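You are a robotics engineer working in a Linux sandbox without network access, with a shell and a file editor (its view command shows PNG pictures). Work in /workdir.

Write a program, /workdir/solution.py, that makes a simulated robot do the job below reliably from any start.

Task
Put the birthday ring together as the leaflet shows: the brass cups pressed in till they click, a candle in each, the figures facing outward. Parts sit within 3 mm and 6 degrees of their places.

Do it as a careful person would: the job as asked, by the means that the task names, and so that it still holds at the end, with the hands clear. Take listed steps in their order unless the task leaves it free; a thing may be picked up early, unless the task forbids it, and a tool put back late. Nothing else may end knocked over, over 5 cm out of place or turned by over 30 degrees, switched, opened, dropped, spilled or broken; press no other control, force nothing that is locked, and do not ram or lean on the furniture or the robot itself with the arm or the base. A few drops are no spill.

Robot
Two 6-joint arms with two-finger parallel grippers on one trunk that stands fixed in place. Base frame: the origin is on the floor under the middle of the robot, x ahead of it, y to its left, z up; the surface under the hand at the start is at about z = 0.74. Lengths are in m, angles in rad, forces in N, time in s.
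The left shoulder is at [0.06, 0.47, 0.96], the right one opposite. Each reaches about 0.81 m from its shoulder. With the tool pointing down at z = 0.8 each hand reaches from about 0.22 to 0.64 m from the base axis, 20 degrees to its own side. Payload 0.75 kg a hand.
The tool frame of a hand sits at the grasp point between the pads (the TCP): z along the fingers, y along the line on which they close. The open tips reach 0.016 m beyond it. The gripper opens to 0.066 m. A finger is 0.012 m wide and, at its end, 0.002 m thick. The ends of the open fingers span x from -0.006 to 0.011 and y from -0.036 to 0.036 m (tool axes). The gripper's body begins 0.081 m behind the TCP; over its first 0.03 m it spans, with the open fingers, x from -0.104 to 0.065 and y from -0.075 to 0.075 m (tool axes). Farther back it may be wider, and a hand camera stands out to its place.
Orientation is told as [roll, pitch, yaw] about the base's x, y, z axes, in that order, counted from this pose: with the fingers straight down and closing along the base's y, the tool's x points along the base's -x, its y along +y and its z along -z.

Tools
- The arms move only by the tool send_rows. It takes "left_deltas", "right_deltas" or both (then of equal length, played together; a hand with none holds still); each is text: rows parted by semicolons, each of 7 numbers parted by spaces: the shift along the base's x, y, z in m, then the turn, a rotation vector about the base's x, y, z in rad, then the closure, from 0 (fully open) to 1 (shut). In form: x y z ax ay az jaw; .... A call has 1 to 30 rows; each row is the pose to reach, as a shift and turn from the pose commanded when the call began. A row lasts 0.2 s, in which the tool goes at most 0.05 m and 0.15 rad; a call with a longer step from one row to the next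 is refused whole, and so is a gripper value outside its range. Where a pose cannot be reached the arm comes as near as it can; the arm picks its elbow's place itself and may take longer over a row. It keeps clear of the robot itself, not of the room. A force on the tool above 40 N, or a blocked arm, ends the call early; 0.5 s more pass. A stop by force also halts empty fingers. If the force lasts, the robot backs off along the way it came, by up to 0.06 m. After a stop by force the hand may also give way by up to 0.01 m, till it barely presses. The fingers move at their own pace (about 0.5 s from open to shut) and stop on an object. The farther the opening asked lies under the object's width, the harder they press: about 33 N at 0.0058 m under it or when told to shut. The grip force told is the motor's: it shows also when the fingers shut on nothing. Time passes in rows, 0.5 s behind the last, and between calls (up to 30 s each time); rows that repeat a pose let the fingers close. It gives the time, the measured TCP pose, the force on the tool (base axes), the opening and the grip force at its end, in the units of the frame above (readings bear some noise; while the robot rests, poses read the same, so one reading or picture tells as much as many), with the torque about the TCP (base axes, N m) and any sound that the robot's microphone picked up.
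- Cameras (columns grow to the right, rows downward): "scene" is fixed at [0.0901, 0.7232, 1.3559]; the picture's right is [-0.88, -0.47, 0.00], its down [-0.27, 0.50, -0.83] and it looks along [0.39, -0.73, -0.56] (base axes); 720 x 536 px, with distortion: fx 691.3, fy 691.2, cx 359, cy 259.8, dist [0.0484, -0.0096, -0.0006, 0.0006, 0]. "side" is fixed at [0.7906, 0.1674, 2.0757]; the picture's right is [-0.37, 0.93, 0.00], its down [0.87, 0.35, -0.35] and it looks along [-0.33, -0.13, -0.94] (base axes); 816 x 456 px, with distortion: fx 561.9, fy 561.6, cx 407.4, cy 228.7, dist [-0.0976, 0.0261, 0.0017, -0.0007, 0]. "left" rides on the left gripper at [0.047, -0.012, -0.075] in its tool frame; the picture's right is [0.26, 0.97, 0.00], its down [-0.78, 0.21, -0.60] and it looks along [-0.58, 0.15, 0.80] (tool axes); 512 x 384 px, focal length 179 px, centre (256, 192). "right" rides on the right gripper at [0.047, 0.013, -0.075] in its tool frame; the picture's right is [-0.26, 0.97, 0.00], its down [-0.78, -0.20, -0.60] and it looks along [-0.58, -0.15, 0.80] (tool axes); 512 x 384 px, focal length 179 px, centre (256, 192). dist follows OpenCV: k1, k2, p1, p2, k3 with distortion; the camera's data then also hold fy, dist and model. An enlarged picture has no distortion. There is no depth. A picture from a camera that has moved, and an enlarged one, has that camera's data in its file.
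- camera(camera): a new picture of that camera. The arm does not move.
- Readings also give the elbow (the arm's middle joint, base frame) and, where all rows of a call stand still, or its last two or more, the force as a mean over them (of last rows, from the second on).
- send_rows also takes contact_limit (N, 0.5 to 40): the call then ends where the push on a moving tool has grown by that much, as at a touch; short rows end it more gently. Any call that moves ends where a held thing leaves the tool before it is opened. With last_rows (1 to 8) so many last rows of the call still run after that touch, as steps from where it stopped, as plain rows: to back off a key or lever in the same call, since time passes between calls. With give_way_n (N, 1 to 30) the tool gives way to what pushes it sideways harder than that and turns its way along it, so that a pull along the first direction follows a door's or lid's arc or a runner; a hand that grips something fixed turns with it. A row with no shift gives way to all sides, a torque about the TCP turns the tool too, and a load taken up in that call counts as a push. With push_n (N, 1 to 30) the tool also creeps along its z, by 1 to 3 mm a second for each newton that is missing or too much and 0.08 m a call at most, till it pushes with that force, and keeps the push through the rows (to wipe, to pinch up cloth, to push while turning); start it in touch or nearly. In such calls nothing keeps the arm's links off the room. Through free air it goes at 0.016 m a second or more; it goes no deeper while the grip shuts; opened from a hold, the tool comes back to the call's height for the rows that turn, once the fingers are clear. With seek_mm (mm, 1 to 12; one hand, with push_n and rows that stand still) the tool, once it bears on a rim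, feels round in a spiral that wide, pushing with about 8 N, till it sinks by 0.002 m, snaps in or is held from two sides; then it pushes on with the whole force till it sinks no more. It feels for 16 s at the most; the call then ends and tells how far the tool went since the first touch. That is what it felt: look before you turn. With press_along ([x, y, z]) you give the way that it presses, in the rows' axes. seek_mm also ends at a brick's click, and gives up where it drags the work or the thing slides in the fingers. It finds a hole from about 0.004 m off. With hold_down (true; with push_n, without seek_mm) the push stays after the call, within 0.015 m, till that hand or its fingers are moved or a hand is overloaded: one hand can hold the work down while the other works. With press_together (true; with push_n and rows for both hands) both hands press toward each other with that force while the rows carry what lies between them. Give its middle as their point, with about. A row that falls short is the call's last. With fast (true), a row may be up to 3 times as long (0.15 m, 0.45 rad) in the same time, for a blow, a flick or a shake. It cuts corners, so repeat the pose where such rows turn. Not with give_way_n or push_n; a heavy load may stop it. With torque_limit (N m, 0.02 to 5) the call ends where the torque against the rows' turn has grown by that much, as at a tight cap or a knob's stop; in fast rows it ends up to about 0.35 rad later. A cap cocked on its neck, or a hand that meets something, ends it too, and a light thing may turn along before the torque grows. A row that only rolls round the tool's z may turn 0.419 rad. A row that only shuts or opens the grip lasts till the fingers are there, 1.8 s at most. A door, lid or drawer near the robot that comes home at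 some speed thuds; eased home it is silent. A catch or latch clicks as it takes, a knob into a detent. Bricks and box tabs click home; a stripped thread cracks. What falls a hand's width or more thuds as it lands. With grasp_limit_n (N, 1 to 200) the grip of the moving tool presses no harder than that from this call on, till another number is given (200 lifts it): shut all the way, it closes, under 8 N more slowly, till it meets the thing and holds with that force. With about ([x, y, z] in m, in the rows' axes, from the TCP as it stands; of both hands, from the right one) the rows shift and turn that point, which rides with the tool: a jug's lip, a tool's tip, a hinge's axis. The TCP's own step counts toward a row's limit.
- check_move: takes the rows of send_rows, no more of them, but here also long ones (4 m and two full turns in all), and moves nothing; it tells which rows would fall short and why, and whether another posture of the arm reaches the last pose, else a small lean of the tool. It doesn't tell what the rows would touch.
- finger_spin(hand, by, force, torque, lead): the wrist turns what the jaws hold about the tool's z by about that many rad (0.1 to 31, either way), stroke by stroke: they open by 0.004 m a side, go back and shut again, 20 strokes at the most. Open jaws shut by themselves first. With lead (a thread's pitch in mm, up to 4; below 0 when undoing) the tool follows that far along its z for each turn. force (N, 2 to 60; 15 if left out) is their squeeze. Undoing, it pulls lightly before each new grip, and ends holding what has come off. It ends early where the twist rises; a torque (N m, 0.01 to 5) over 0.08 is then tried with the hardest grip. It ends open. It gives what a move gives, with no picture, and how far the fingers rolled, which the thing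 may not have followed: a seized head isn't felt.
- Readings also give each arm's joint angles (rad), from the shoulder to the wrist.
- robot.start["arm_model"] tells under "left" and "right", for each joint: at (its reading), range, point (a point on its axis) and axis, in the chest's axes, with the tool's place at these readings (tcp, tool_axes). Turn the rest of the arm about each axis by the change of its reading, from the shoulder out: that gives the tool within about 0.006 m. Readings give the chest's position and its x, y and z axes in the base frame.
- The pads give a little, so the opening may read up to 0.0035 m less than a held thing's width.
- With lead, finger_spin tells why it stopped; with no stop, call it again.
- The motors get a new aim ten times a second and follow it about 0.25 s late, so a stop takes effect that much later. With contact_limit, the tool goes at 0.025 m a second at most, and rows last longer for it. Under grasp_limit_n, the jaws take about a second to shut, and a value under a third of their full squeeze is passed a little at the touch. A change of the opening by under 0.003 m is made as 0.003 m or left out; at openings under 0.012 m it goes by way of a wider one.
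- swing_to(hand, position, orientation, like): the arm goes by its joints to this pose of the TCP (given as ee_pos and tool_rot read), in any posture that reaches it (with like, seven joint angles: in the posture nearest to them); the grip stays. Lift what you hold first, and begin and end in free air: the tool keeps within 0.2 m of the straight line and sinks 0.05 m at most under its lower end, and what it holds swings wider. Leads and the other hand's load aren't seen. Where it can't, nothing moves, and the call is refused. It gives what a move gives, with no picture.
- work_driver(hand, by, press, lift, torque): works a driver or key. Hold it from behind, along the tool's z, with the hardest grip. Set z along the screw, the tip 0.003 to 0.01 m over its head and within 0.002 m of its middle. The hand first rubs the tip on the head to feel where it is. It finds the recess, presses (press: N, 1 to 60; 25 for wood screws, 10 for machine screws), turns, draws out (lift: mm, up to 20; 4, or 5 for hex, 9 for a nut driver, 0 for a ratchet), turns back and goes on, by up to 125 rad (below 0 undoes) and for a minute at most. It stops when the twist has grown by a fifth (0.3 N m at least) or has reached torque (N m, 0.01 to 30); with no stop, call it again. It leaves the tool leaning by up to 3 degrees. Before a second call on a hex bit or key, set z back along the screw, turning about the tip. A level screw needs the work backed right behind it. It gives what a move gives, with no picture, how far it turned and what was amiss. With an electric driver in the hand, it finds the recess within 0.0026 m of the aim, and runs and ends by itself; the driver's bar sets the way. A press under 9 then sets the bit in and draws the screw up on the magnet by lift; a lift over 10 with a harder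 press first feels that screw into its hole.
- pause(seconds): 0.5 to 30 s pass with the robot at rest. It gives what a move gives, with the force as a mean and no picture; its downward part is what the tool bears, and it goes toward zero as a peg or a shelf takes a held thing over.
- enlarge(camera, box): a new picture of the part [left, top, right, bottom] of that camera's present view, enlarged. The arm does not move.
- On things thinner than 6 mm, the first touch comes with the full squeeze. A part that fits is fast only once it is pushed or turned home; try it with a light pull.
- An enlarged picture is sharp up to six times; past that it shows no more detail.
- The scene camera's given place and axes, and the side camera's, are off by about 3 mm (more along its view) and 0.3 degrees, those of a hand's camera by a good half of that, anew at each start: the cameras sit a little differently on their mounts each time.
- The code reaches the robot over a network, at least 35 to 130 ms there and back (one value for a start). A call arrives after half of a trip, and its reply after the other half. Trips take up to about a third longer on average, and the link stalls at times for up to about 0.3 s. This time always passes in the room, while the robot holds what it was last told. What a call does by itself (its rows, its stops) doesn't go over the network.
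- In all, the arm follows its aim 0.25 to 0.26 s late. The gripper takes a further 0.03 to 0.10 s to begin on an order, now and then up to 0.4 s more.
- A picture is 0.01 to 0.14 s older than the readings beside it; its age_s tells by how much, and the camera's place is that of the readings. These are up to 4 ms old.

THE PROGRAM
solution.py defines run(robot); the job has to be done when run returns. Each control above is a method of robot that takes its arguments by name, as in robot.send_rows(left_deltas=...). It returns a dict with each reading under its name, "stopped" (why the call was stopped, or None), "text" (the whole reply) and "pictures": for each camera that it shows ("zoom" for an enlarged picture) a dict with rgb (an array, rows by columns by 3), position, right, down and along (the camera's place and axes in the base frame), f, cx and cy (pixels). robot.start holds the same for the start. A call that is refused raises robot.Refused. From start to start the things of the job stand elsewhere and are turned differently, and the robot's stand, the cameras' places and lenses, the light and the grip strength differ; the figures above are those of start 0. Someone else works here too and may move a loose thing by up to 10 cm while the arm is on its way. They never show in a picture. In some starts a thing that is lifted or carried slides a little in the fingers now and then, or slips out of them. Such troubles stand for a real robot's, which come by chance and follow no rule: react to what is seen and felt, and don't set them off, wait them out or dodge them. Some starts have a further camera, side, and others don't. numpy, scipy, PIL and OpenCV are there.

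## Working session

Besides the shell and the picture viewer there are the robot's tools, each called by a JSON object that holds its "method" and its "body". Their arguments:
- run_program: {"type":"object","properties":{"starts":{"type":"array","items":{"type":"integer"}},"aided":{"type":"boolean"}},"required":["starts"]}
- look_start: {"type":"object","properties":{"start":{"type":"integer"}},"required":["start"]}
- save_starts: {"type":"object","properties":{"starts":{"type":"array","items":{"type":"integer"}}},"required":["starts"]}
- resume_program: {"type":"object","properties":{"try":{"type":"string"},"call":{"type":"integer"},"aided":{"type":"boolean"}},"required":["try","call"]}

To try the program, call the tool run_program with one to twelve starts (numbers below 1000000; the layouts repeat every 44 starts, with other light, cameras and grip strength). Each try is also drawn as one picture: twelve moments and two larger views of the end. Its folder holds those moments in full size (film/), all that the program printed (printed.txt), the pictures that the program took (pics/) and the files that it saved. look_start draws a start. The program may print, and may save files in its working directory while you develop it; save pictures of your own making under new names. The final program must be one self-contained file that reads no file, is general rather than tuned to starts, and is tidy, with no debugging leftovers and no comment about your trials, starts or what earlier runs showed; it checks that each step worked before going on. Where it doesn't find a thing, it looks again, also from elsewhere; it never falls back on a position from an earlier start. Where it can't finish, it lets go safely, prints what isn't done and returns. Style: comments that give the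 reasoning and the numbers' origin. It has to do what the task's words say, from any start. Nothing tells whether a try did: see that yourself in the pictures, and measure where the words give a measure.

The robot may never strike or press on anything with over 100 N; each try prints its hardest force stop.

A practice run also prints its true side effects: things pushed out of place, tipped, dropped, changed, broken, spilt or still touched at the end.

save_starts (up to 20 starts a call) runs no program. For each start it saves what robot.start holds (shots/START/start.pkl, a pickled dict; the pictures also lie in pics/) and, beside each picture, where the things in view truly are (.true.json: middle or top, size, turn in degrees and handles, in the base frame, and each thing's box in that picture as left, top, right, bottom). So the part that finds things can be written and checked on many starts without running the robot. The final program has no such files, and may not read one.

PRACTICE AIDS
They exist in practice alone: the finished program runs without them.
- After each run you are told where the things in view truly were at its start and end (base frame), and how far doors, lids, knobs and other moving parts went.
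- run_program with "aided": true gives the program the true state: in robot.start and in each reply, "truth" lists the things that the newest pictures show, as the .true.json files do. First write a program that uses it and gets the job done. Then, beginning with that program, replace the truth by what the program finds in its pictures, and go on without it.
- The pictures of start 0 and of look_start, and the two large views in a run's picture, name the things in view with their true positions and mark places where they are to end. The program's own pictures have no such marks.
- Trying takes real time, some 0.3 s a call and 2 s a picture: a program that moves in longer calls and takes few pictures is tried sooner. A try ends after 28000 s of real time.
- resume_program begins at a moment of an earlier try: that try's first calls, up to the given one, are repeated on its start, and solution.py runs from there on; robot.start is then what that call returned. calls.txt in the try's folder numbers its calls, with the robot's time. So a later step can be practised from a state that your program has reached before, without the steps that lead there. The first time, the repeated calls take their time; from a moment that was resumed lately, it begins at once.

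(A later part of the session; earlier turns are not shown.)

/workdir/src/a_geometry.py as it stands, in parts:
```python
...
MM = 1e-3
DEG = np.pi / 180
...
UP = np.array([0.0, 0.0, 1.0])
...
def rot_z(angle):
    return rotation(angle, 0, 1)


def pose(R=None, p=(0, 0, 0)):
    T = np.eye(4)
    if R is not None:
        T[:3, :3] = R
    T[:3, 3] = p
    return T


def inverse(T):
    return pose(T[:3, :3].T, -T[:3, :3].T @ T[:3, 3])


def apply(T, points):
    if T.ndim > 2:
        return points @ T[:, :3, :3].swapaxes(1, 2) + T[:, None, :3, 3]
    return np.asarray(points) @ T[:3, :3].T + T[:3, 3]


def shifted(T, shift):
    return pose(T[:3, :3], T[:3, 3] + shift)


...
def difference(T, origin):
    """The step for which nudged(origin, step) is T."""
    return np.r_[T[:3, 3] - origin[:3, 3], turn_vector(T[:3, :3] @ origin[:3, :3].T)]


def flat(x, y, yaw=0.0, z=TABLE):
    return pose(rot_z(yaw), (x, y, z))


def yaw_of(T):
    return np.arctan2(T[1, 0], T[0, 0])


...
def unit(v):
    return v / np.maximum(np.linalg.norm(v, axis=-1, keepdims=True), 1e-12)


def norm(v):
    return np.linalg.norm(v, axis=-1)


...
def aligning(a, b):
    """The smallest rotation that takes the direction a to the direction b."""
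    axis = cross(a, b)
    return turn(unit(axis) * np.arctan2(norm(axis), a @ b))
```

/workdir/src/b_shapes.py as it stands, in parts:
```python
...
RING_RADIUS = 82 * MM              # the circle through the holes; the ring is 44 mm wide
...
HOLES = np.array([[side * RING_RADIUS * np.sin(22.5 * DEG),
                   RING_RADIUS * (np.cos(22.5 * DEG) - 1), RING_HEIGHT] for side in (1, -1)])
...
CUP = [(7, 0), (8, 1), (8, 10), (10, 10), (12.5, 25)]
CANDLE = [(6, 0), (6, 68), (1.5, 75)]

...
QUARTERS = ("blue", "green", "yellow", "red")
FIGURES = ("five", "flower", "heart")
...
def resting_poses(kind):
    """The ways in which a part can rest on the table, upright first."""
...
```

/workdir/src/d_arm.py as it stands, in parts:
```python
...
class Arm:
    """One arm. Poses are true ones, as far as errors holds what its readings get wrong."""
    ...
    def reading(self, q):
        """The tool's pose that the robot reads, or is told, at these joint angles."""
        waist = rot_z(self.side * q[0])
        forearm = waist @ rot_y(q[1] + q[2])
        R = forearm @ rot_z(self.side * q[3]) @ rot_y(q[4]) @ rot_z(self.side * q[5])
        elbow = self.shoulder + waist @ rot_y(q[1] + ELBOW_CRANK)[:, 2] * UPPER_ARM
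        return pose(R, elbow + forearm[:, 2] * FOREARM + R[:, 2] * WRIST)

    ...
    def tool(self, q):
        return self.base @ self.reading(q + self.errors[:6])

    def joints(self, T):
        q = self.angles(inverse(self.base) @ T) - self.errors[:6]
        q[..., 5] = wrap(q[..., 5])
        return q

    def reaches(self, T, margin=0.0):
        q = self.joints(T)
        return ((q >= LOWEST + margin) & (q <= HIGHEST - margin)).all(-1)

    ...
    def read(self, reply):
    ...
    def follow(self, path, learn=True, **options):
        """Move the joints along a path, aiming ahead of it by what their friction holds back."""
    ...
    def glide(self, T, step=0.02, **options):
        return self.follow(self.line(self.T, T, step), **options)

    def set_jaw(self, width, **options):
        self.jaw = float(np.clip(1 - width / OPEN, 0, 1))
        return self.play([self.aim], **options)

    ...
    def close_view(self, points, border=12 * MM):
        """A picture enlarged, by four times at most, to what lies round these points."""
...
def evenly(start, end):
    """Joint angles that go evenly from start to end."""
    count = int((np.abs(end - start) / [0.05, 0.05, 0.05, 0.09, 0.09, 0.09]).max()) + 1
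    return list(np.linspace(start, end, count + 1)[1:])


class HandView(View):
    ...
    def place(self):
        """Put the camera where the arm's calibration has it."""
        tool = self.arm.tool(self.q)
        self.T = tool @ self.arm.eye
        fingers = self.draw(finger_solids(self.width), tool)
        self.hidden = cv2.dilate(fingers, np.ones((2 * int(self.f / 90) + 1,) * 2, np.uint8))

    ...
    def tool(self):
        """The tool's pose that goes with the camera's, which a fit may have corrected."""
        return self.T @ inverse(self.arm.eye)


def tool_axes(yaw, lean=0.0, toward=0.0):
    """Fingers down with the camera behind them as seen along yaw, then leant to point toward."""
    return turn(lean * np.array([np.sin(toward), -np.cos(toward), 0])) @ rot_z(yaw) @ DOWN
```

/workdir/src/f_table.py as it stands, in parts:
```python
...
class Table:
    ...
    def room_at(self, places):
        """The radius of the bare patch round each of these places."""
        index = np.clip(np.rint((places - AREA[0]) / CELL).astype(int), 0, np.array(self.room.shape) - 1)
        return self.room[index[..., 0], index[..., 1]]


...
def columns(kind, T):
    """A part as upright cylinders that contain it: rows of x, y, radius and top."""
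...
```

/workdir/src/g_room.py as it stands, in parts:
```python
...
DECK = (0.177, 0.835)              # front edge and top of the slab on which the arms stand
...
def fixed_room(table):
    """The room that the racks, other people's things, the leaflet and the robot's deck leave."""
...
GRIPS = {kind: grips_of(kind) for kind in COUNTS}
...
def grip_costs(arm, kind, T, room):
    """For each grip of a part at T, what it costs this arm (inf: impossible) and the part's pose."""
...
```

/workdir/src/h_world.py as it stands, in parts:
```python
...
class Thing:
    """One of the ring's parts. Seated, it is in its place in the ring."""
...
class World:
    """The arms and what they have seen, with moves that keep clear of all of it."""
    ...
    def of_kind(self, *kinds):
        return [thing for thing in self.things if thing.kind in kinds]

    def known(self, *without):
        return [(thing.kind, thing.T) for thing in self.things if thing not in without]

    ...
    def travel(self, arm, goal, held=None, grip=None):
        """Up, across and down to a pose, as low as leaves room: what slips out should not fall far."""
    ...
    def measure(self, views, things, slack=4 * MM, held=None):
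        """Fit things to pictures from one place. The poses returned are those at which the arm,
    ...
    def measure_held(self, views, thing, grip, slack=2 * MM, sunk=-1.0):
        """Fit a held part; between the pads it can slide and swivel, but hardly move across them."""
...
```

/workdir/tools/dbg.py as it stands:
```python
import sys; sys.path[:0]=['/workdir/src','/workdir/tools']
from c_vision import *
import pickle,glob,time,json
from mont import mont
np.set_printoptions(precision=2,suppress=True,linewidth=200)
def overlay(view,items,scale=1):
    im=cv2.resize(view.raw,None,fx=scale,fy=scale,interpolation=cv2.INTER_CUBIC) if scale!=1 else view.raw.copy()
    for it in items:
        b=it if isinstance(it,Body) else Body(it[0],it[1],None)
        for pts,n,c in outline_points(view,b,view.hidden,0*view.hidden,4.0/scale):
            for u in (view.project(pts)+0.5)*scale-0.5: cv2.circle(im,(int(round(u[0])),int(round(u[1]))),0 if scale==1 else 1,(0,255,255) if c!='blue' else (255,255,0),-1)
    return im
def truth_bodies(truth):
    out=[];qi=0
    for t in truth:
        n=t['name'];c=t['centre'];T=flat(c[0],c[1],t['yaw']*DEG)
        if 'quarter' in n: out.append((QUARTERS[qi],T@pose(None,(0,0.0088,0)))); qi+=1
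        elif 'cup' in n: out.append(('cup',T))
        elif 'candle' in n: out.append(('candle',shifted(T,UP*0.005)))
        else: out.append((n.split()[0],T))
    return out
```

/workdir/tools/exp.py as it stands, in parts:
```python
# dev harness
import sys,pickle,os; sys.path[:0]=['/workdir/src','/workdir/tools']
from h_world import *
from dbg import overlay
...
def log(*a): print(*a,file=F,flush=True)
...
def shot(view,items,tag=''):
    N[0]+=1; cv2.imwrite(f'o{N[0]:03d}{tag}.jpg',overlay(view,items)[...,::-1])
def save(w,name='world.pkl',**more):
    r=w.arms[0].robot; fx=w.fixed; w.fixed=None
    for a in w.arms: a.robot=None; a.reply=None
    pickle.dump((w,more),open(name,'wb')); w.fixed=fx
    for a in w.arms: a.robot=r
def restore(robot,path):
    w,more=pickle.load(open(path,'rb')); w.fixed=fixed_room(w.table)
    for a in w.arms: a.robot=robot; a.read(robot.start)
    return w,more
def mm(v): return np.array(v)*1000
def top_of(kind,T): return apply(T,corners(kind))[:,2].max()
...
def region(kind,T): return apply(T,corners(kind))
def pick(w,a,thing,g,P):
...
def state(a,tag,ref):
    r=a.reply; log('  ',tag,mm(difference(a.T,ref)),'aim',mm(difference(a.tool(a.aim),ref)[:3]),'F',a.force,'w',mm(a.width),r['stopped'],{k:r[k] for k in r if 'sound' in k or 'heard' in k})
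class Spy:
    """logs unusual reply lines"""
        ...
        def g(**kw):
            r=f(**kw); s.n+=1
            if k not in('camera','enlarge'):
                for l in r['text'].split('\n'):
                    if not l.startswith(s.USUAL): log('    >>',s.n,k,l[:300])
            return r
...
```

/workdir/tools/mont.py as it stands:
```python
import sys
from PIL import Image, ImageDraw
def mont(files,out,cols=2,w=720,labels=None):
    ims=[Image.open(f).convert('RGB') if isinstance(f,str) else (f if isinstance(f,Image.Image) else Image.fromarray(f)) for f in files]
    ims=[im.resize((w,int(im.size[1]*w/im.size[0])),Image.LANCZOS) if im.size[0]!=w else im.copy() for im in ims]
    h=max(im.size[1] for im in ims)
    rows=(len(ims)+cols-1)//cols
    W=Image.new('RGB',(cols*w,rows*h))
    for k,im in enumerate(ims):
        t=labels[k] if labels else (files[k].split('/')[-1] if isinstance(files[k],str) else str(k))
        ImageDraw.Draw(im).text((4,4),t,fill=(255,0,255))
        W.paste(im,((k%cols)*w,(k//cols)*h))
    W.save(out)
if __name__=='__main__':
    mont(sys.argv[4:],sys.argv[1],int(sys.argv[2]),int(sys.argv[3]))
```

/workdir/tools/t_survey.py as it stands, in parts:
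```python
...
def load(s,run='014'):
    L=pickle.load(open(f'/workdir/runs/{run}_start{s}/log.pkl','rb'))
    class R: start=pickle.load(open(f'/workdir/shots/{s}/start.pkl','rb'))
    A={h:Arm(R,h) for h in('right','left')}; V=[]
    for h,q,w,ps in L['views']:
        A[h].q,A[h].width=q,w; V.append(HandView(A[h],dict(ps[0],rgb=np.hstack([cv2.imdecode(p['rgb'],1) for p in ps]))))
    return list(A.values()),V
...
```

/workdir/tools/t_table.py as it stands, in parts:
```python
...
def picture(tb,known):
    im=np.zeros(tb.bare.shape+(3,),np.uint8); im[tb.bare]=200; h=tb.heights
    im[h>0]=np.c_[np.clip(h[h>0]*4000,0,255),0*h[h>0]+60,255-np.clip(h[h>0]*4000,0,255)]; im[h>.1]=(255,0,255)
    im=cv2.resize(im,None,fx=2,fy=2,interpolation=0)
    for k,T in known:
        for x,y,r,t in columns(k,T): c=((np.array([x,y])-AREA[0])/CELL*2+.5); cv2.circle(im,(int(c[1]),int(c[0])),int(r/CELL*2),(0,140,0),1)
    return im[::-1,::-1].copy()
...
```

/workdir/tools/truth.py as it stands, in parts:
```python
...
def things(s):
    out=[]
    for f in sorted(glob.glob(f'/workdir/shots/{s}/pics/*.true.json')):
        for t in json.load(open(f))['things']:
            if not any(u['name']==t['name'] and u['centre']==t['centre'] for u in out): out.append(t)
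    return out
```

```bash
cd /workdir/runs/017_start0 && tail -n +13 log.txt | cut -c1-200 && rm -f /tmp/a.png && python ../../tools/mont.py /tmp/a.png 3 420 o00[567]*.jpg
```

```text
   moved [ 0.2 -0.5  2.8 -5.5 -0.3  2.5] aim [ 2.1 -1.7  4.9] F [2.6 4.7 5.1] w 23.8 None {}
   push [ 0.7 -0.7 -0.1 -3.9 -1.3  3.2] aim [ 2.1 -1.7  1.9] F [3.5 6.  8.3] w 23.8 None {}
   push [ 0.7 -0.5 -0.3 -2.5 -1.2  3.2] aim [ 2.1 -1.7 -1.1] F [ 3.9  6.4 12.1] w 23.8 None {}
   open [ 0.4 -1.7 -4.4 -2.1 -3.4  4.5] aim [ 2.1 -1.7 -1.1] F [0.2 1.2 4.7] w 38.699999999999996 None {}
   over [-1.5 -1.9  3.3  1.2  3.7 -2.7] aim [-0.6  0.3  3.6] F [3.1 2.5 5.5] w 16.7 None {}
   push [-1.5 -2.2  0.3  1.3  4.  -2.1] aim [-0.6  0.3  0.6] F [3.3 4.9 6.4] w 16.7 None {}
   push [-1.8 -2.  -2.8 -0.5  3.4 -1.7] aim [-0.6  0.3 -2.4] F [-0.1 -0.4  9.1] w 16.7 None {}
   push [-1.7 -2.  -2.9  0.3  1.4 -0.4] aim [-0.6  0.3 -5.4] F [-1.8 -5.  12.9] w 16.7 None {}
   push [-1.6 -1.9 -3.   0.2  1.4 -0.4] aim [-0.6  0.3 -8.4] F [-3.1 -5.5 16.2] w 16.7 None {}
   push [-1.  -1.1 -3.   4.  -1.9  0.1] aim [ -0.6   0.3 -11.4] F [-4.1 -7.9 18.1] w 16.7 None {}
   push [-0.8 -0.7 -3.1  7.  -4.6  0.5] aim [ -0.6   0.3 -14.4] F [-5.6 -8.6 22.6] w 16.7 None {}
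   push [-0.2  0.3 -3.   9.8 -5.9  0.6] aim [ -0.6   0.3 -17.4] F [-13.1 -18.5  24. ] w 16.7 None {}
   push [ 0.3  1.1 -3.1 15.  -9.1  1.1] aim [ -0.6   0.3 -20.4] F [-7.  -9.9 26.9] w 16.7 None {}
    >> 28 send_rows heard: snap
   push [  0.6   2.2  -3.9  19.4 -11.7   1.7] aim [ -0.6   0.3 -23.4] F [ -7.4 -11.5  29.6] w 16.7 None {'heard': 'snap'}
   push [  1.1   3.1  -4.   23.1 -13.7   1. ] aim [ -0.6   0.3 -26.4] F [ -8.4 -11.4  32.5] w 16.9 None {}
   push [  1.3   3.3  -4.1  23.1 -13.7   0.9] aim [ -0.6   0.3 -29.4] F [-10.8 -15.7  35.1] w 16.9 None {}
   push [  1.9   3.2  -3.6  24.5 -16.4   2.2] aim [ -0.6   0.3 -32.4] F [-0.6  0.   3.8] w 16.7 None {}
   push [  2.6   4.   -3.6  28.5 -22.5   2.9] aim [ -0.6   0.3 -35.4] F [-0.8 -2.4  7.1] w 16.7 None {}
   push [  2.9   4.4  -3.6  30.  -23.9   2.1] aim [ -0.6   0.3 -38.4] F [-0.5 -2.6  8.9] w 16.7 None {}
[0.27058823529411763, 0.14919354838709678] [ -0.5   0.2   0.5   0.3   0.7 -24.9]
```

View /tmp/a.png

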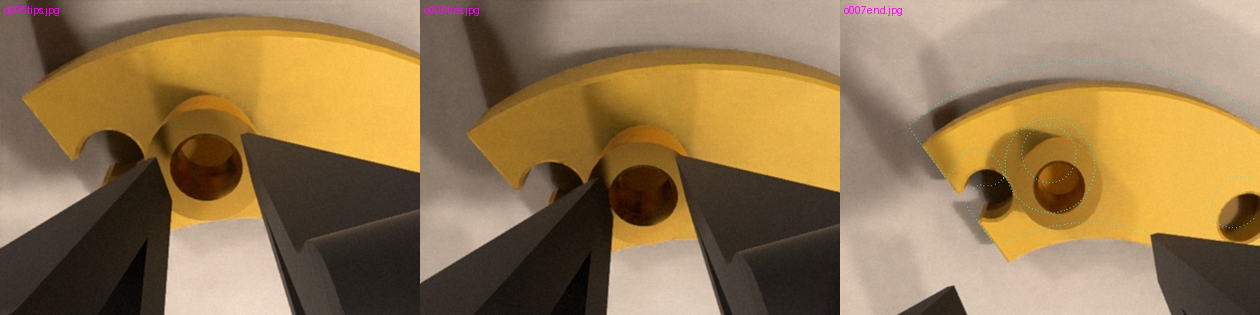

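```bash
cd /workdir
cat > src/i_plan.py <<'E'
from h_world import *


# ---------------------------------------------------------------- planning

# What the leaflet shows in each quarter's two holes: first the one near its knob.
LEAFLET = {"blue": ("cup", "flower"), "green": ("cup", "cup"), "yellow": ("five", "cup"),
           "red": ("cup", "heart")}
MOVE_COST = 6.0                    # of one more pick and place, on the scale of the grips' costs


def quarter_places(ring):
    return [ring @ pose(rot_z(i * np.pi / 2)) @ pose(None, (0, RING_RADIUS, 0)) for i in range(4)]


def seat_in(hole, kind):
    """The pose of a cup or figure in a quarter's hole; a figure's front faces outward."""
    return pose(rot_z(np.pi + (22.5 if hole else -22.5) * DEG), HOLES[hole] - UP * PEG_LENGTH[kind])


def gap_between(a, b):
    """The least distance between two sets of upright cylinders, or between each of several a and b."""
    gaps = norm(a[..., :, None, :2] - b[:, :2]) - a[..., :, None, 2] - b[:, 2]
    return gaps.min((-1, -2), initial=1.0)


class Stand:
    """A pose at which a part rests, with what each grip costs each arm there."""

    def __init__(self, world, kind, T, room, extra=0.0):
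        self.kind, self.T = kind, T
        costs, self.poses = zip(*(grip_costs(arm, kind, T, room) for arm in world.arms))
        self.costs = np.array(costs) + np.array([grip.cost for grip in GRIPS[kind]]) / 2 + extra

    def to(self, other):
        return (self.costs + other.costs).min()


class Move:
    """The best single pick and place between two stands."""

    def __init__(self, world, start, end, final):
        i, j = np.unravel_index((start.costs + end.costs).argmin(), start.costs.shape)
        self.arm, self.grip, self.final = world.arms[i], GRIPS[start.kind][j], final
        self.start, self.end = start.poses[i][j], end.poses[i][j]


def spare_places(world, thing, keep_out):
    """Poses on bare table, well apart from all else, at which a part can be put down for a while."""
    kind = thing.kind
    rests = resting_poses(kind)
    rests = rests[:1] if thing.T[2, 2] > 0.9 else [T for T in rests if T[2, 2] > -0.9]
    others = np.vstack([columns(*part) for part in world.known(thing)] + [keep_out])
    cells = world.table.cells[::5, ::5].reshape(-1, 2)
    reach = np.array([norm(cells - arm.shoulder[:2]) for arm in world.arms])
    keep = (reach.min(0) < 0.6) & (world.table.room_at(cells) > 25 * MM) & (cells[:, 0] > DECK[0] + 0.05)
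    cells, reach = cells[keep], reach[:, keep]
    places = []
    for rest in rests:
        is_round = kind in ("cup", "candle") and rest[2, 2] > 0.9
        if kind == "candle" and is_round:
            continue               # a candle is too slender to be left standing on the table
        for yaw in [0] if is_round else np.arange(0, 360, 45) * DEG:
            T = pose(rot_z(yaw)) @ rest
            shape = columns(kind, T)[::3 if kind in QUARTERS or T[2, 2] < 0.9 else 1]
            shapes = shape + np.pad(cells, ((0, 0), (0, 2)))[:, None]
            gap = np.minimum(gap_between(shapes, others),
                             (world.table.room_at(shapes[..., :2]) - shape[:, 2]).min(1))
            # Room to work in counts most, then being near the part and in reach of both arms.
            cost = ((0.025 / np.maximum(gap, 1e-6)) ** 2 + 2 * norm(cells - thing.T[:2, 3])
                    + 10 * np.maximum(reach - 0.54, 0).sum(0))
            cost[gap < 12 * MM] = np.inf
            for _ in range(10 if is_round else 3):
                if np.isfinite(cost.min(initial=np.inf)):
                    best = cells[cost.argmin()]
                    places.append(shifted(T, np.r_[best, 0]))
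                    cost[norm(cells - best) < 0.07] = np.inf
    return places


def plan_move(world, thing, goal, keep_out, aside=False):
    """The first move on the cheapest way to the goal, or None. If aside, it is to a spare place."""
    room = world.room(thing)
    start, end = (Stand(world, thing.kind, T, room) for T in (thing.T, goal))
    direct = np.inf if aside else start.to(end)
    if direct < 2 * MOVE_COST:
        return Move(world, start, end, True)
    stands = [Stand(world, thing.kind, T, room) for T in spare_places(world, thing, keep_out)]
    # A part set aside has only to be out of the way, so a goal that is blocked now does not count.
    left = np.array([min(stand.to(end), 50 if aside else np.inf) for stand in stands])
    between = np.array([[a.to(b) for b in stands] for a in stands]) + MOVE_COST
    for _ in range(2 if stands else 0):
        left = np.minimum(left, (between + left).min(1))
    total = np.array([start.to(stand) for stand in stands]) + MOVE_COST + left
    if total.min(initial=np.inf) < direct:
        return Move(world, start, stands[total.argmin()], False)
    return Move(world, start, end, True) if np.isfinite(direct) else None


def in_the_way(world, ring):
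    """The loose parts that lie where the ring, or a quarter that comes before them, is to go."""
    places = [columns(kind, T)[::2] for kind, T in zip(QUARTERS, quarter_places(ring))]
    blocking = []
    for thing in world.things:
        shape = columns(thing.kind, thing.T)
        if thing.kind in QUARTERS:
            gaps = [gap_between(shape[::2], place) for place in places[:QUARTERS.index(thing.kind)]]
        else:
            gaps = norm(shape[:, :2] - ring[:2, 3]) - shape[:, 2] - 104 * MM
        if not thing.seated and min(gaps, default=1.0) < 12 * MM:
            blocking.append(thing)
    return blocking


def plan_ring(world):
    """Where to build the ring: on bare table, in easy reach, with few parts to clear away first."""
    cells = world.table.cells[::4, ::4].reshape(-1, 2)
    cells = cells[(world.table.room_at(cells) > 0.118) & (cells[:, 0] > DECK[0] + 0.13)]
    # Cups, candles and figures are set best with the hand upright, which it is to 0.55 m out.
    far = np.array([norm(cells - arm.shoulder[:2]) + RING_RADIUS for arm in world.arms])
    candles = np.mean([thing.T[:3, 3] for thing in world.of_kind("candle")], 0)
    nearer = np.argmin([norm(candles - arm.shoulder) for arm in world.arms])
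    effort = (np.maximum(far[nearer] - 0.55, 0) / 0.03) ** 2 + (np.maximum(far[1 - nearer] - 0.62, 0) / 0.04) ** 2
    rough = []
    for i in np.argsort(effort)[:120]:
        for yaw in np.arange(0, 360, 30) * DEG:
            ring = flat(*cells[i], yaw)
            rough.append((effort[i] + MOVE_COST * len(in_the_way(world, ring)), ring))
    rough.sort(key=lambda item: item[0])
    chosen = []
    for cost, ring in rough:
        if len(chosen) < 24 and all(norm(difference(ring, other) * [30, 30, 0, 0, 0, 2]) > 1 for _, other in chosen):
            chosen.append((cost, ring))
    starts = {thing: Stand(world, thing.kind, thing.T, world.room(thing))
              for thing in world.of_kind(*QUARTERS, *FIGURES)}

    def exact(cost, ring):
        places = dict(zip(QUARTERS, quarter_places(ring)))
        for thing, start in starts.items():
            goal = places.get(thing.kind)
            for kind, held in LEAFLET.items():
                if thing.kind in held:
                    goal = places[kind] @ seat_in(held.index(thing.kind), thing.kind)
            end = Stand(world, thing.kind, goal, world.fixed)
            cost += min(start.to(end), min(start.costs.min(), 20) + end.costs.min() + 1.5 * MOVE_COST)
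        return cost

    return min(chosen, key=lambda item: exact(*item))[1] if chosen else None
E
python - <<'E'
s=open('src/b_shapes.py').read()
s=s.replace("CANDLE = [(6, 0)","PEG_LENGTH = {\"cup\": 10 * MM, \"five\": 11 * MM, \"flower\": 11 * MM, \"heart\": 11 * MM}\nCANDLE = [(6, 0)")
open('src/b_shapes.py','w').write(s)
E
sed -i 's/from h_world import \*/from i_plan import */' tools/exp.py
cd tools && cat > t_plan.py <<'E'
from t_table import *
from i_plan import *
def world(s):
    class R: start=pickle.load(open(f'/workdir/shots/{s}/start.pkl','rb'))
    w=World(R); w.things=[Thing(k,T) for k,T in pickle.load(open(f'/tmp/known{s}.pkl','rb'))]; w.table=pickle.load(open(f'/tmp/table{s}.pkl','rb')); w.fixed=fixed_room(w.table); return w
if __name__=='__main__':
  ims=[]
  for s in map(int,sys.argv[1:]):
    w=world(s); k0=w.known(); t=time.time(); ring=plan_ring(w); P=quarter_places(ring); out=[]
    print(s,ring[:2,3],round(yaw_of(ring)/DEG),[t.kind for t in in_the_way(w,ring)],round(time.time()-t,1))
    im=picture(w.table,k0)[::-1,::-1].copy()
    for k,T,c in zip(QUARTERS,P,((0,0,255),(0,200,0),(255,200,0),(255,0,0))):
        for x,y,r,_ in columns(k,T)[13:26]: p=((np.array([x,y])-AREA[0])/CELL*2+.5); cv2.circle(im,(int(p[1]),int(p[0])),3,c,-1)
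    ims.append(im[::-1,::-1].copy())
  mont(ims,'/tmp/a.png',3,520)
E
python t_table.py 8 10 18 41 29 >/dev/null; rm /tmp/a.png; python t_plan.py 0 1 7 8 10 18 24 29 37
```

```text
0 [ 0.356 -0.004] 180 ['yellow'] 9.3
1 [ 0.392 -0.028] -150 ['five', 'cup'] 8.9
7 [ 0.404 -0.088] -150 ['cup', 'cup'] 8.5
8 [0.308 0.044] 120 ['red', 'cup', 'cup'] 9.3
10 [0.368 0.008] -120 [] 9.1
18 [0.404 0.044] 180 ['cup', 'cup', 'cup'] 8.3
24 [ 0.404 -0.028] 60 ['yellow'] 7.9
29 [ 0.356 -0.028] -150 ['cup', 'cup'] 8.4
37 [ 0.308 -0.052] -120 ['red', 'flower', 'cup', 'cup'] 9.1
```

View /tmp/a.png

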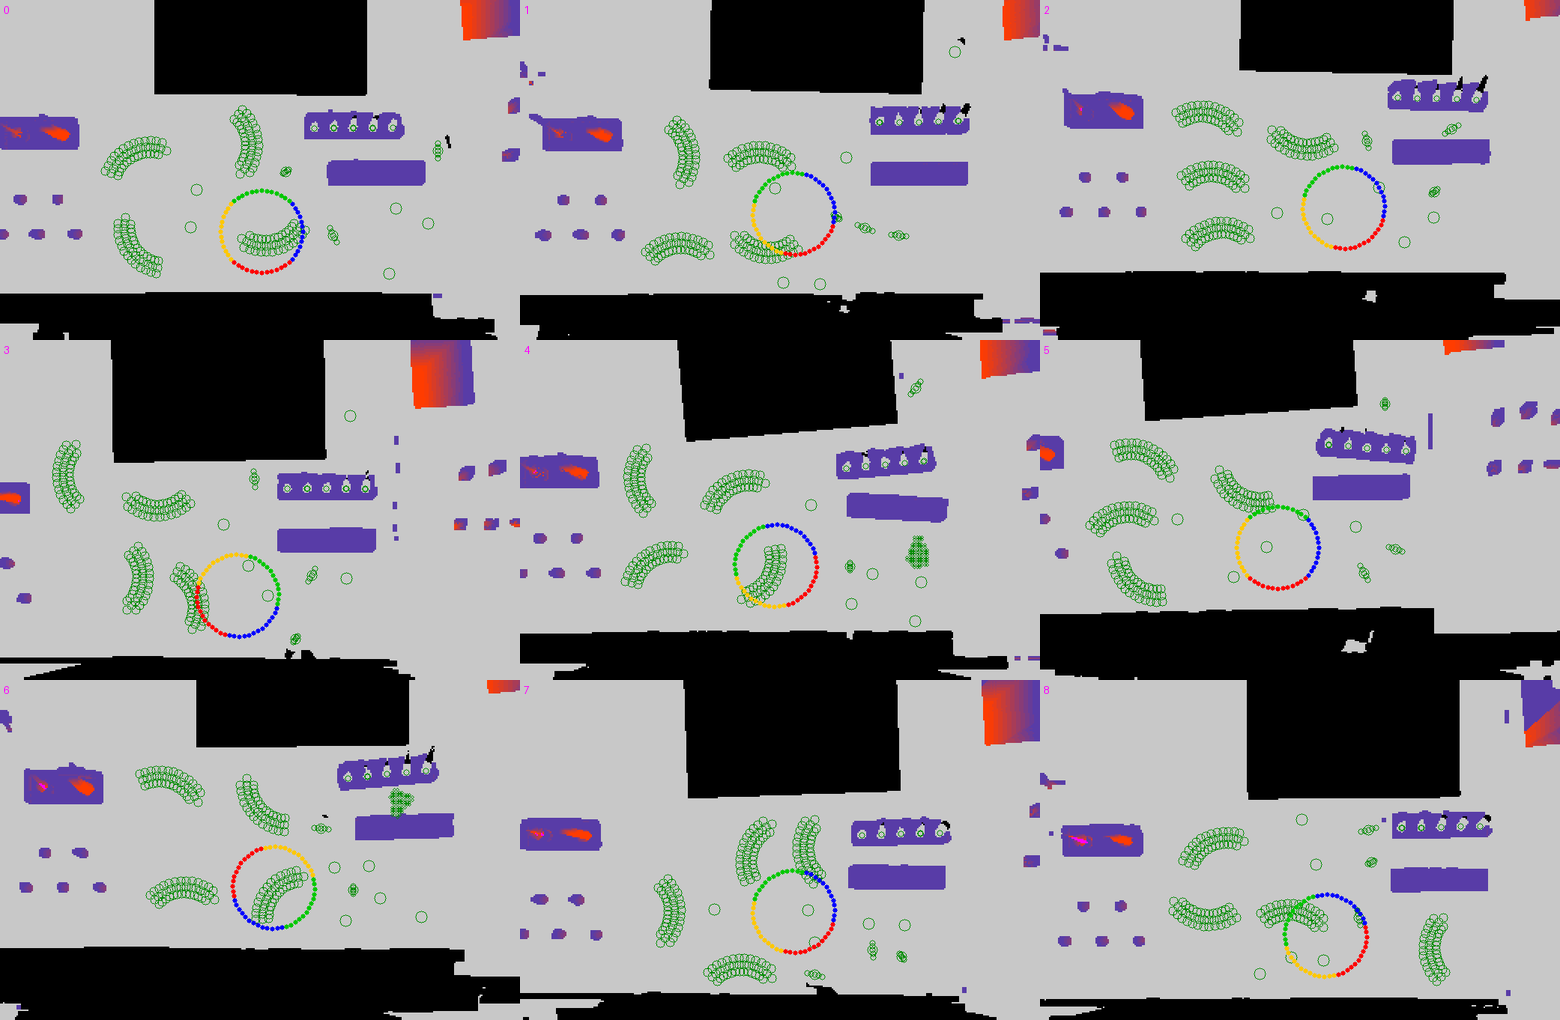

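```bash
cd /workdir && cat >> tools/exp.py <<'E'
DATA=[]
_play=Arm.play
def play(self,aims,**o):
    r=_play(self,aims,**o)
    if r: DATA.append((self.name,self.q.copy(),self.aim.copy(),self.force.copy(),np.array(self.reply[self.name+'_ft_torque'])))
    return r
Arm.play=play
KNOB=np.array([82*np.sin(np.pi/4)+9*np.cos(np.pi/4),82*np.cos(np.pi/4)-82-9*np.sin(np.pi/4),0])*MM
SOCK=apply(NEXT_QUARTER,KNOB)
def put_down(w,a,t,g,held,G):
    w.travel(a,shifted(G,UP*0.012)@inverse(held),t,held); ref=G@inverse(held)
    a.glide(shifted(ref,-UP*0.001),0.006); state(a,'down',ref); a.set_jaw(g.opening); state(a,'open',ref)
    t.T=flat(*(a.T@held)[:2,3],yaw_of(a.T@held)); a.glide(shifted(a.T,UP*(top_of(t.kind,G)-TABLE+0.015)))
    v=a.close_view(region(t.kind,t.T)); (b,),(L,)=w.measure([v],[t]); log(' put',round(b.score,2),mm(difference(L,G))); t.T=b.T
def joint_box(T,p): return apply(T,p+np.array([[-.03,-.03,0],[.03,.03,0],[.03,-.03,.018],[-.03,.03,.018]]))
E
cat > solution.py <<'E'
import sys; sys.path[:0]=['/workdir/tools']
from exp import *
def run(robot):
    robot=Spy(robot); w,_=restore(robot,'/workdir/runs/015_start0/world.pkl')
    ring=flat(.356,-.004,np.pi); P=quarter_places(ring); Q=w.things[:4]
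    keep=np.vstack([columns(k,T) for k,T in zip(QUARTERS,P[:2])])
    m=plan_move(w,Q[2],P[2],keep,True); log('aside',m.arm.name,m.grip.lean,mm(m.end[:2,3]))
    held=pick(w,m.arm,Q[2],m.grip,m.start); put_down(w,m.arm,Q[2],m.grip,held,m.end)
    for i,t in enumerate(Q):
        goal=P[0] if i==0 else Q[i-1].T@NEXT_QUARTER
        m=plan_move(w,t,goal,keep); a,g=m.arm,m.grip; log(t.kind,a.name,g.lean,m.final,mm(g.T[:2,3]))
        held=pick(w,a,t,g,m.start)
        if i==0: put_down(w,a,t,g,held,m.end); continue
        w.travel(a,shifted(goal,UP*0.03)@inverse(held),t,held)
        olds=[Q[i-1]]+[Q[0]]*(i==3)
        for k in range(2):
            V=[a.close_view(joint_box(a.T@held,p)) for p in [KNOB]+[SOCK]*(i==3)]
            b,h2=w.measure_held(V,t,held); log(' held',round(b.score,2),b.matched,mm(difference(h2,held))); held=h2
            bs,Ls=w.measure(V,olds,3*MM,(t,held)); log(' old',[(round(x.score,2),x.matched) for x in bs],mm(difference(Ls[0],olds[0].T)))
            if k==1:
                for v in V: shot(v,[b]+[(o.kind,L) for o,L in zip(olds,Ls)],'over')
            G=Ls[0]@NEXT_QUARTER
            if i==3:
                s0,s1=apply(Ls[0],SOCK),apply(Ls[1],KNOB); k0,k1=apply(G,KNOB),apply(G,SOCK)
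                log('  span',mm(norm(s1-s0)-norm(k1-k0)),mm(s1-k1))
                G=pose(aligning(unit(k1-k0),unit(s1-s0))@G[:3,:3]); G[:3,3]=(s0+s1)/2-G[:3,:3]@(KNOB+SOCK)/2
            ref=G@inverse(held)
            if k==0: a.glide(shifted(ref,UP*0.024),0.006); state(a,'moved',ref)
        save(w,f'q{i}.pkl',held=held,ref=ref,G=G,n=robot.n,arm=a.name); log('  call',robot.n)
        for z in (0.020,0.016,0.012,0.006,-0.001):
            a.glide(shifted(ref,UP*z),0.004); state(a,f'z{z}',ref); log('      knob',mm(apply(a.T@held,KNOB)-apply(G,KNOB)))
        a.set_jaw(g.opening); state(a,'open',ref); t.T=Q[i-1].T@NEXT_QUARTER; a.glide(shifted(a.T,UP*0.035))
        v=a.close_view(joint_box(t.T,KNOB),0.03); bs,Ls=w.measure([v],[t,Q[i-1]]); shot(v,[(x.kind,L) for x,L in zip(bs,Ls)],'end')
        log(' end',[round(x.score,2) for x in bs],mm(difference(Ls[0],Ls[1]@NEXT_QUARTER))); t.T,Q[i-1].T=bs[0].T,bs[1].T
    save(w); pickle.dump(DATA,open('data.pkl','wb'))
E
```

```text
(no output)
```

{"method": "resume_program", "body": {"try": "015_start0", "call": 64}}

```text
start 0: the program ran to its end; ended at 221 s after 84 calls; force stops 0; side effects: none; picture: runs/018_start0/film.png
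truly, at the start (base frame, m): ring quarter middle [0.537, 0.026, 0.749], turned -174.0 degrees; ring quarter middle [0.508, 0.255, 0.749], turned -63.0 degrees; ring quarter middle [0.338, -0.029, 0.749], turned 105.0 degrees; ring quarter middle [0.32, 0.249, 0.749], turned 37.0 degrees; birthday candle middle [0.562, -0.109, 0.785], turned 180.0 degrees; birthday candle middle [0.562, -0.148, 0.785], turned 180.0 degrees; birthday candle middle [0.562, -0.187, 0.785], turned 180.0 degrees; birthday candle middle [0.562, -0.226, 0.785], turned 180.0 degrees; birthday candle middle [0.562, -0.265, 0.785], turned 180.0 degrees; heart figure middle [0.348, -0.146, 0.764], turned 26.0 degrees; flower figure middle [0.517, -0.357, 0.768], turned 3.0 degrees; five figure middle [0.476, -0.051, 0.771], turned -64.0 degrees; brass candle cup middle [0.44, 0.129, 0.752], turned 69.0 degrees; brass candle cup middle [0.364, 0.139, 0.752], turned -6.0 degrees; brass candle cup middle [0.271, -0.258, 0.752], turned 144.0 degrees; brass candle cup middle [0.371, -0.336, 0.752], turned -170.0 degrees
truly, at the end (base frame, m): ring quarter middle [0.357, -0.077, 0.749], turned -179.0 degrees; ring quarter middle [0.431, -0.003, 0.749], turned -90.0 degrees; ring quarter middle [0.357, 0.071, 0.749], turned 1.0 degrees; ring quarter middle [0.283, -0.004, 0.749], turned 90.0 degrees; birthday candle middle [0.562, -0.109, 0.785], turned 180.0 degrees; birthday candle middle [0.562, -0.148, 0.785], turned 180.0 degrees; birthday candle middle [0.562, -0.187, 0.785], turned 180.0 degrees; birthday candle middle [0.562, -0.226, 0.785], turned 180.0 degrees; birthday candle middle [0.562, -0.265, 0.785], turned 180.0 degrees; heart figure middle [0.348, -0.146, 0.764], turned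 26.0 degrees; flower figure middle [0.517, -0.357, 0.768], turned 3.0 degrees; five figure middle [0.476, -0.051, 0.771], turned -64.0 degrees; brass candle cup middle [0.44, 0.129, 0.752], turned 69.0 degrees; brass candle cup middle [0.364, 0.139, 0.752], turned -6.0 degrees; brass candle cup middle [0.271, -0.258, 0.752], turned 144.0 degrees; brass candle cup middle [0.371, -0.336, 0.752], turned -170.0 degrees
```

```bash
cd /workdir/runs/018_start0 && cut -c1-130 log.txt | grep -v "^   z0.006\|^   z0.012" | sed 's/ None {}//' && rm -f /tmp/a.png && python ../../tools/mont.py /tmp/a.png 4 390 o0*over.jpg o0*end.jpg o003*.jpg
```

```text
aside right 0 [320.  20.]
 seen 0.95 301 [ 0.  -0.5  0.1 -3.8 -0.5 -2.7]
 at [-1.3 -0.9 -0.2 -3.6  2.3  5.6]
 shut 45.0 33.0 [-0.7 -1.2 -1.  -5.7  0.4  0.5]
 held 0.89 272 [-0.5  0.  -0.4 -4.  -9.3 11.4] w 45.0
   down [ 0.   0.8  0.3 -1.5  2.6 -5.3] aim [2.3 6.5 5.5] F [-13.3 -22.6   6.3] w 44.8
   open [ 1.   2.4  0.   6.1 -6.  -4.8] aim [2.3 6.5 5.5] F [-4.5 -8.1  4.7] w 58.0
 put 0.96 [  1.2   1.2  -0.    1.1   3.3 -11.4]
blue left -24 True [ 39.4 -10.1]
 seen 0.94 269 [-1.3  0.9 -0.4  0.   0.8 -1.7]
 at [-2.9  0.2 -1.8  2.6  6.6 -1.1]
 shut 44.8 33.2 [-1.4 -1.  -1.5 -4.2  0.8  4.1]
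 held 0.94 230 [ -0.2   0.4   0.9  -6.7  -9.6 -12. ] w 44.8
   down [ 1.5 -0.  -1.9 -0.4 -1.7  2.2] aim [ 6.2 -5.7  7. ] F [-9.4 22.2  5.9] w 44.8
   open [ 2.5 -0.6 -1.8 -3.6 -3.3  5.4] aim [ 6.2 -5.7  7. ] F [-7.3 17.7  5.8] w 58.0
 put 0.93 [ 1.4 -0.2 -0.9  1.2  0.9 10.3]
green left -8 True [-18.5  -2.1]
 seen 1.0 299 [-1.3  1.3  0.5  1.3  0.8 -1.9]
 at [ 0.  -1.5 -0.9 -2.4 -1.9  1.3]
 shut 44.8 32.5 [-0.3 -1.7 -1.8 -3.6 -0.2 -4.1]
 held 0.99 267 [ 0.2  0.6 -0.3  2.9  6.9 -0.8] w 44.8
 held 0.89 67 [ 0.3  0.2  0.1 -3.4 -4.2 -4.5]
 old [(0.0, 0)] [-0. -0. -0. -0. -0. -0.]
   moved [ 1.4 -0.7 23.9 -3.2 -4.2 -0. ] aim [ 3.7 -6.3 32.9] F [-19.7  22.3   1.5] w 44.8
 held 0.92 70 [-0.1 -0.   0.1 -2.1 -1.2 -0.1]
 old [(0.0, 0)] [-0. -0. -0.  0.  0.  0.]
  call 36
   z0.02 [-0.6  0.9 17.8  7.9  2.  -7.5] aim [-0.7 -2.  23.3] F [ 5.5 -5.9  3.9] w 44.8
      knob [-1.2  1.3 17.2]
   z0.016 [-0.8  0.7 15.5  4.   0.2 -0.6] aim [-0.4 -2.5 20. ] F [-0.4  1.9  6.3] w 44.8
      knob [-0.8  0.8 15.2]
      knob [ 1.1 -1.8 13.9]
      knob [-0.3 -0.8  7.6]
   z-0.001 [-0.2  0.1  1.3  0.1 -1.3 -3.1] aim [ 1.1 -2.1  3.2] F [-0.3  0.9  6.1] w 44.8
      knob [-0.4  0.2  1.3]
   open [-0.1  1.5 -1.7  7.3 -1.9 -3.8] aim [ 1.1 -2.1  3.2] F [-7.  10.1  4.4] w 57.8
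 end [0.97, 1.0] [ 0.7  0.8 -0.  -0.1 -0.1  8. ]
yellow left -8 True [-18.5  -2.1]
 seen 1.0 309 [-1.2  0.3 -0.3  0.3  0.1  1.8]
 at [ 1.   0.4  0.5 -4.2 -0.6 -1.1]
 shut 44.8 33.1 [ 1.5  0.7 -0.  -4.2 -0.6 -0.1]
 held 1.0 270 [-0.   0.5 -0.3  2.8  2.7  4.1] w 44.8
 held 1.0 76 [ 0.1  0.1  0.3 -3.7 -2.8 -1.7]
 old [(0.0, 0)] [ 0. -0. -0. -0. -0.  0.]
   moved [ 0.7  0.2 24.1 -1.7 -3.  -1.2] aim [ 2.  -0.5 25.7] F [ 3.1 -4.8  5.7] w 44.8
 held 1.0 75 [-0.2 -0.   0.2 -2.1 -2.5 -0.3]
 old [(0.0, 0)] [ 0. -0. -0.  0. -0.  0.]
  call 55
   z0.02 [-1.6  0.7 18.6  4.5  7.1  2.2] aim [ 1.  -1.8 22. ] F [-5.   5.6  5.4] w 44.8
      knob [-1.7  0.9 17.9]
   z0.016 [ 0.1 -0.7 16.6 -1.  -1.   1.1] aim [ 2.1 -2.1 18.8] F [-0.1  1.2  4.6] w 44.8
      knob [ 0.2 -0.6 16.7]
      knob [ 1.4 -2.2 16.2]
      knob [-0.9  0.7  2.8]
   z-0.001 [-0.   1.1 -0.1  3.5  1.4 -0.9] aim [ 2.2 -0.3  0.9] F [-3.1  4.1  8.8] w 44.8
      knob [-0.1  1.1 -0.4]
   open [ 0.3  1.6 -1.7  3.1  3.5 -1. ] aim [ 2.2 -0.3  0.9] F [-2.   1.2  5.9] w 58.0
 end [0.99, 1.0] [-0.9 -0.5  0.   0.1  0.3 21.3]
red left 0 True [-2.5  0. ]
 seen 0.95 300 [-1.2  0.8  0.3  1.3 -1.   0.2]
 at [ 2.2 -2.4  2.3 -8.5 -7.9 -0. ]
 shut 44.8 32.9 [ 1.4 -2.7  0.9 -6.9 -6.7 -2.1]
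 held 0.98 296 [ 0.8 -0.4 -1.   9.9 -3.2 -0.4] w 44.8
 held 0.94 296 [-0.   0.  -0.2  2.6  5.2 -0.1]
 old [(0.99, 85), (0.97, 73)] [ 0.1 -0.  -0.1  1.1  0.9  1.8]
  span -0.6792648656013672 [-2.8  1.  -0. ]
   moved [ 1.2 -0.3 22.3  3.6 -2.2 -2.6] aim [ 2.9 -7.5 45.2] F [  9.8 -21.2  -5.3] w 44.8
 held 0.91 280 [ 0.1 -0.1 -0.1  2.8  0.9 -1.2]
 old [(1.0, 65), (0.98, 48)] [-0.1  0.  -0.1 -0.5 -0.2  4.4]
  span -1.6406378275046485 [-3.1  2.   0. ]
  call 76
   z0.02 [ 1.  -1.3 21.4  1.3  0.1 -2. ] aim [ 2.3 -7.6 41.7] F [  9.4 -18.9  -4.2] w 44.8
      knob [ 1.2 -1.4 21.4]
   z0.016 [-0.1  0.2 15.5 -2.  -1.4 -2.5] aim [-0.5 -1.2 17.1] F [ 2.  -5.5  5.3] w 44.8
      knob [ 0.1  0.1 15.4]
      knob [ 0.5 -1.  11.4]
      knob [ 0.1 -0.5  6.5]
   z-0.001 [-0.2 -0.5 -0.7 -2.1 -1.2 -1.1] aim [-0.6 -1.6  0.7] F [ 3.3 -4.5  9.1] w 44.8
      knob [-0.  -0.6 -0.8]
   open [-0.3 -0.1 -1.8 -4.3 -3.  -1.2] aim [-0.6 -1.6  0.7] F [ 2.8 -5.3  5.4] w 58.0
 end [1.0, 0.95] [ -1.5   1.2   0.    0.4   0.2 -21.7]
```

View /tmp/a.png

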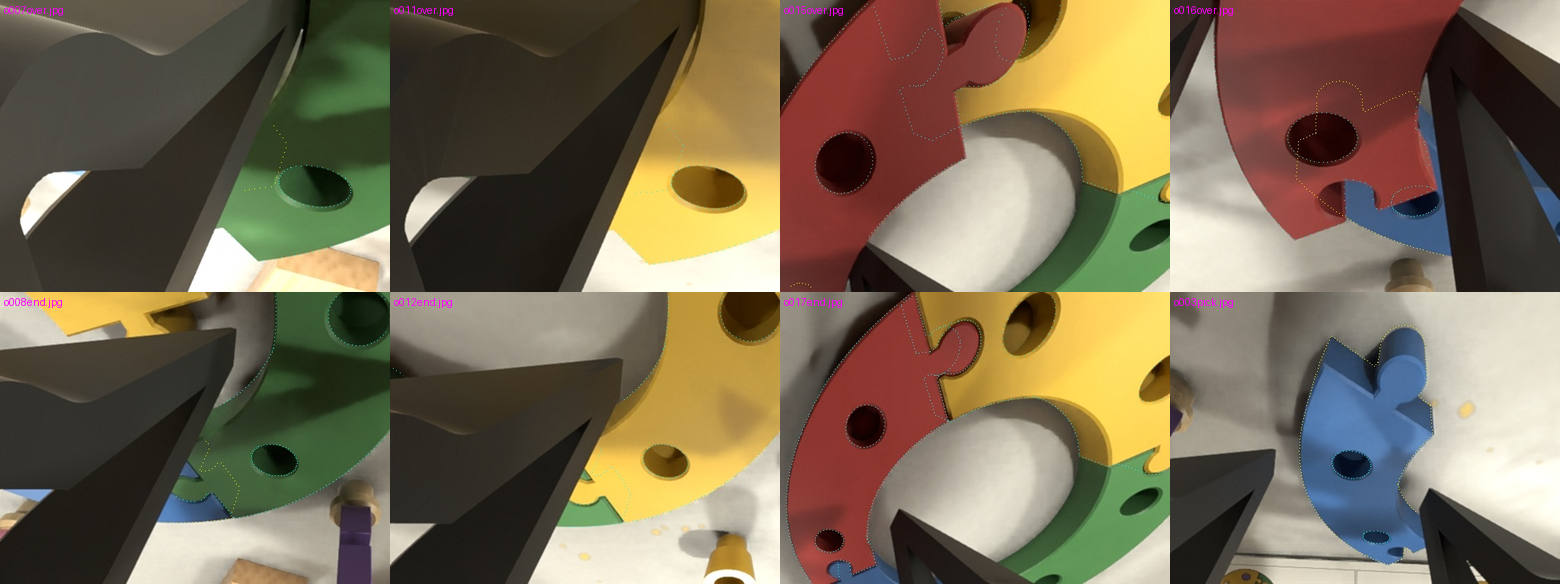

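```bash
cd /workdir
python - <<'E'
import sys,pickle; sys.path[:0]=['/workdir/tools','/workdir/src']
from d_arm import *
np.set_printoptions(precision=2,suppress=True,linewidth=200)
class R: start=pickle.load(open('/workdir/shots/0/start.pkl','rb'))
A={h:Arm(R,h) for h in('right','left')}
D=pickle.load(open('/workdir/runs/018_start0/data.pkl','rb')); X=[];Y=[]
for n,q,aim,F,t in D:
    a=A[n]; J=np.array([difference(a.reading(q+d),a.reading(q)) for d in np.eye(6)*1e-5]).T/1e-5
    X.append(aim-q); Y.append(J.T@np.r_[F,t])
X,Y=np.array(X),np.array(Y)
for j in range(6):
    p=np.polyfit(X[:,j],Y[:,j],1); print(j,p,np.std(Y[:,j]-np.polyval(p,X[:,j])).round(2),np.percentile(X[:,j]*1000,[2,10,30,50,70,90,98]))
E
cat > solution.py <<'E'
import sys; sys.path[:0]=['/workdir/tools']
from exp import *
def slopes(a,point):
    at=pose(None,point); T=a.T@at
    return np.array([difference(a.tool(a.q+d)@at,T) for d in np.eye(6)*1e-5]).T/1e-5
def nudge(a,dq,keep=()):
    mid=(a.lag[1]+a.lag[-1])/2
    aim=a.q+np.where(dq==0,mid,dq+np.where(dq>0,a.lag[1],a.lag[-1]))
    for j in keep: aim[j]=a.aim[j]
    q=a.q; a.play([aim]); return a.q-q
def run(robot):
    w,_=restore(robot,'/workdir/runs/015_start0/world.pkl'); a=w.arms[0]; rng=np.random.default_rng(1); p=np.array([.0025,0,.032]); R=[]
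    for n in range(30):
        T=pose(tool_axes(rng.uniform(-1,2),rng.choice([0,0,.14,.28]),1.0),(rng.uniform(.27,.40),rng.uniform(-.12,0),.81))
        if not a.reaches(T,.05): continue
        a.follow(evenly(a.q,a.joints(shifted(T,np.r_[rng.normal(0,.002,2),.02]))))
        a.glide(shifted(T,UP*.008),0.006); target=apply(T,p); es=[]
        for i in range(7):
            J=slopes(a,p); dq=np.linalg.solve(J[:3,:3],target-apply(a.T,p))
            miss=target-apply(a.T,p); miss=(miss-J[:3,1]*miss[2]/J[2,1])[:2]; es.append(norm(miss)*1000)
            if es[-1]<.5 or i==6: break
            d=np.r_[dq[0]*(abs(dq[0])>5e-4),0,dq[2]*(abs(dq[2])>1e-3),0,0,0]; l=a.aim-a.q; got=nudge(a,d,[1]); R.append((d,got,l,a.aim-a.q))
        h=apply(a.T,p)[2]-target[2]
        got=nudge(a,np.r_[0,dq[1]+.005,0,0,0,0]); J=slopes(a,p); miss=target-apply(a.T,p); z=-miss[2]; miss=(miss-J[:3,1]*miss[2]/J[2,1])[:2]
        log(np.array(es),'h',round(h*1000,1),'final',round(norm(miss)*1000,1),'z',round(z*1000,1),mm(got))
    pickle.dump(R,open('r.pkl','wb'))
E
```

```text
0 [-9.   -0.13] 0.49 [-2.99 -1.74 -0.52  0.76  1.68  2.72  4.44]
1 [-92.62  -1.89] 2.33 [-55.56 -47.28  -9.93  -5.93  -3.7   -1.11   2.6 ]
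2 [-298.26   -1.35] 3.01 [-23.33 -18.19  -7.36  -2.67  -0.55   3.16   6.39]
3 [-13.87  -0.02] 0.18 [-9.49 -4.83 -2.88 -0.36  0.88  2.96  4.93]
4 [-136.26    0.23] 2.42 [-13.42  -8.23  -5.65  -3.24   0.11   5.3   11.11]
5 [-1.79  0.01] 0.06 [-7.96 -5.57 -2.45 -1.23  1.65  4.16  7.09]
```

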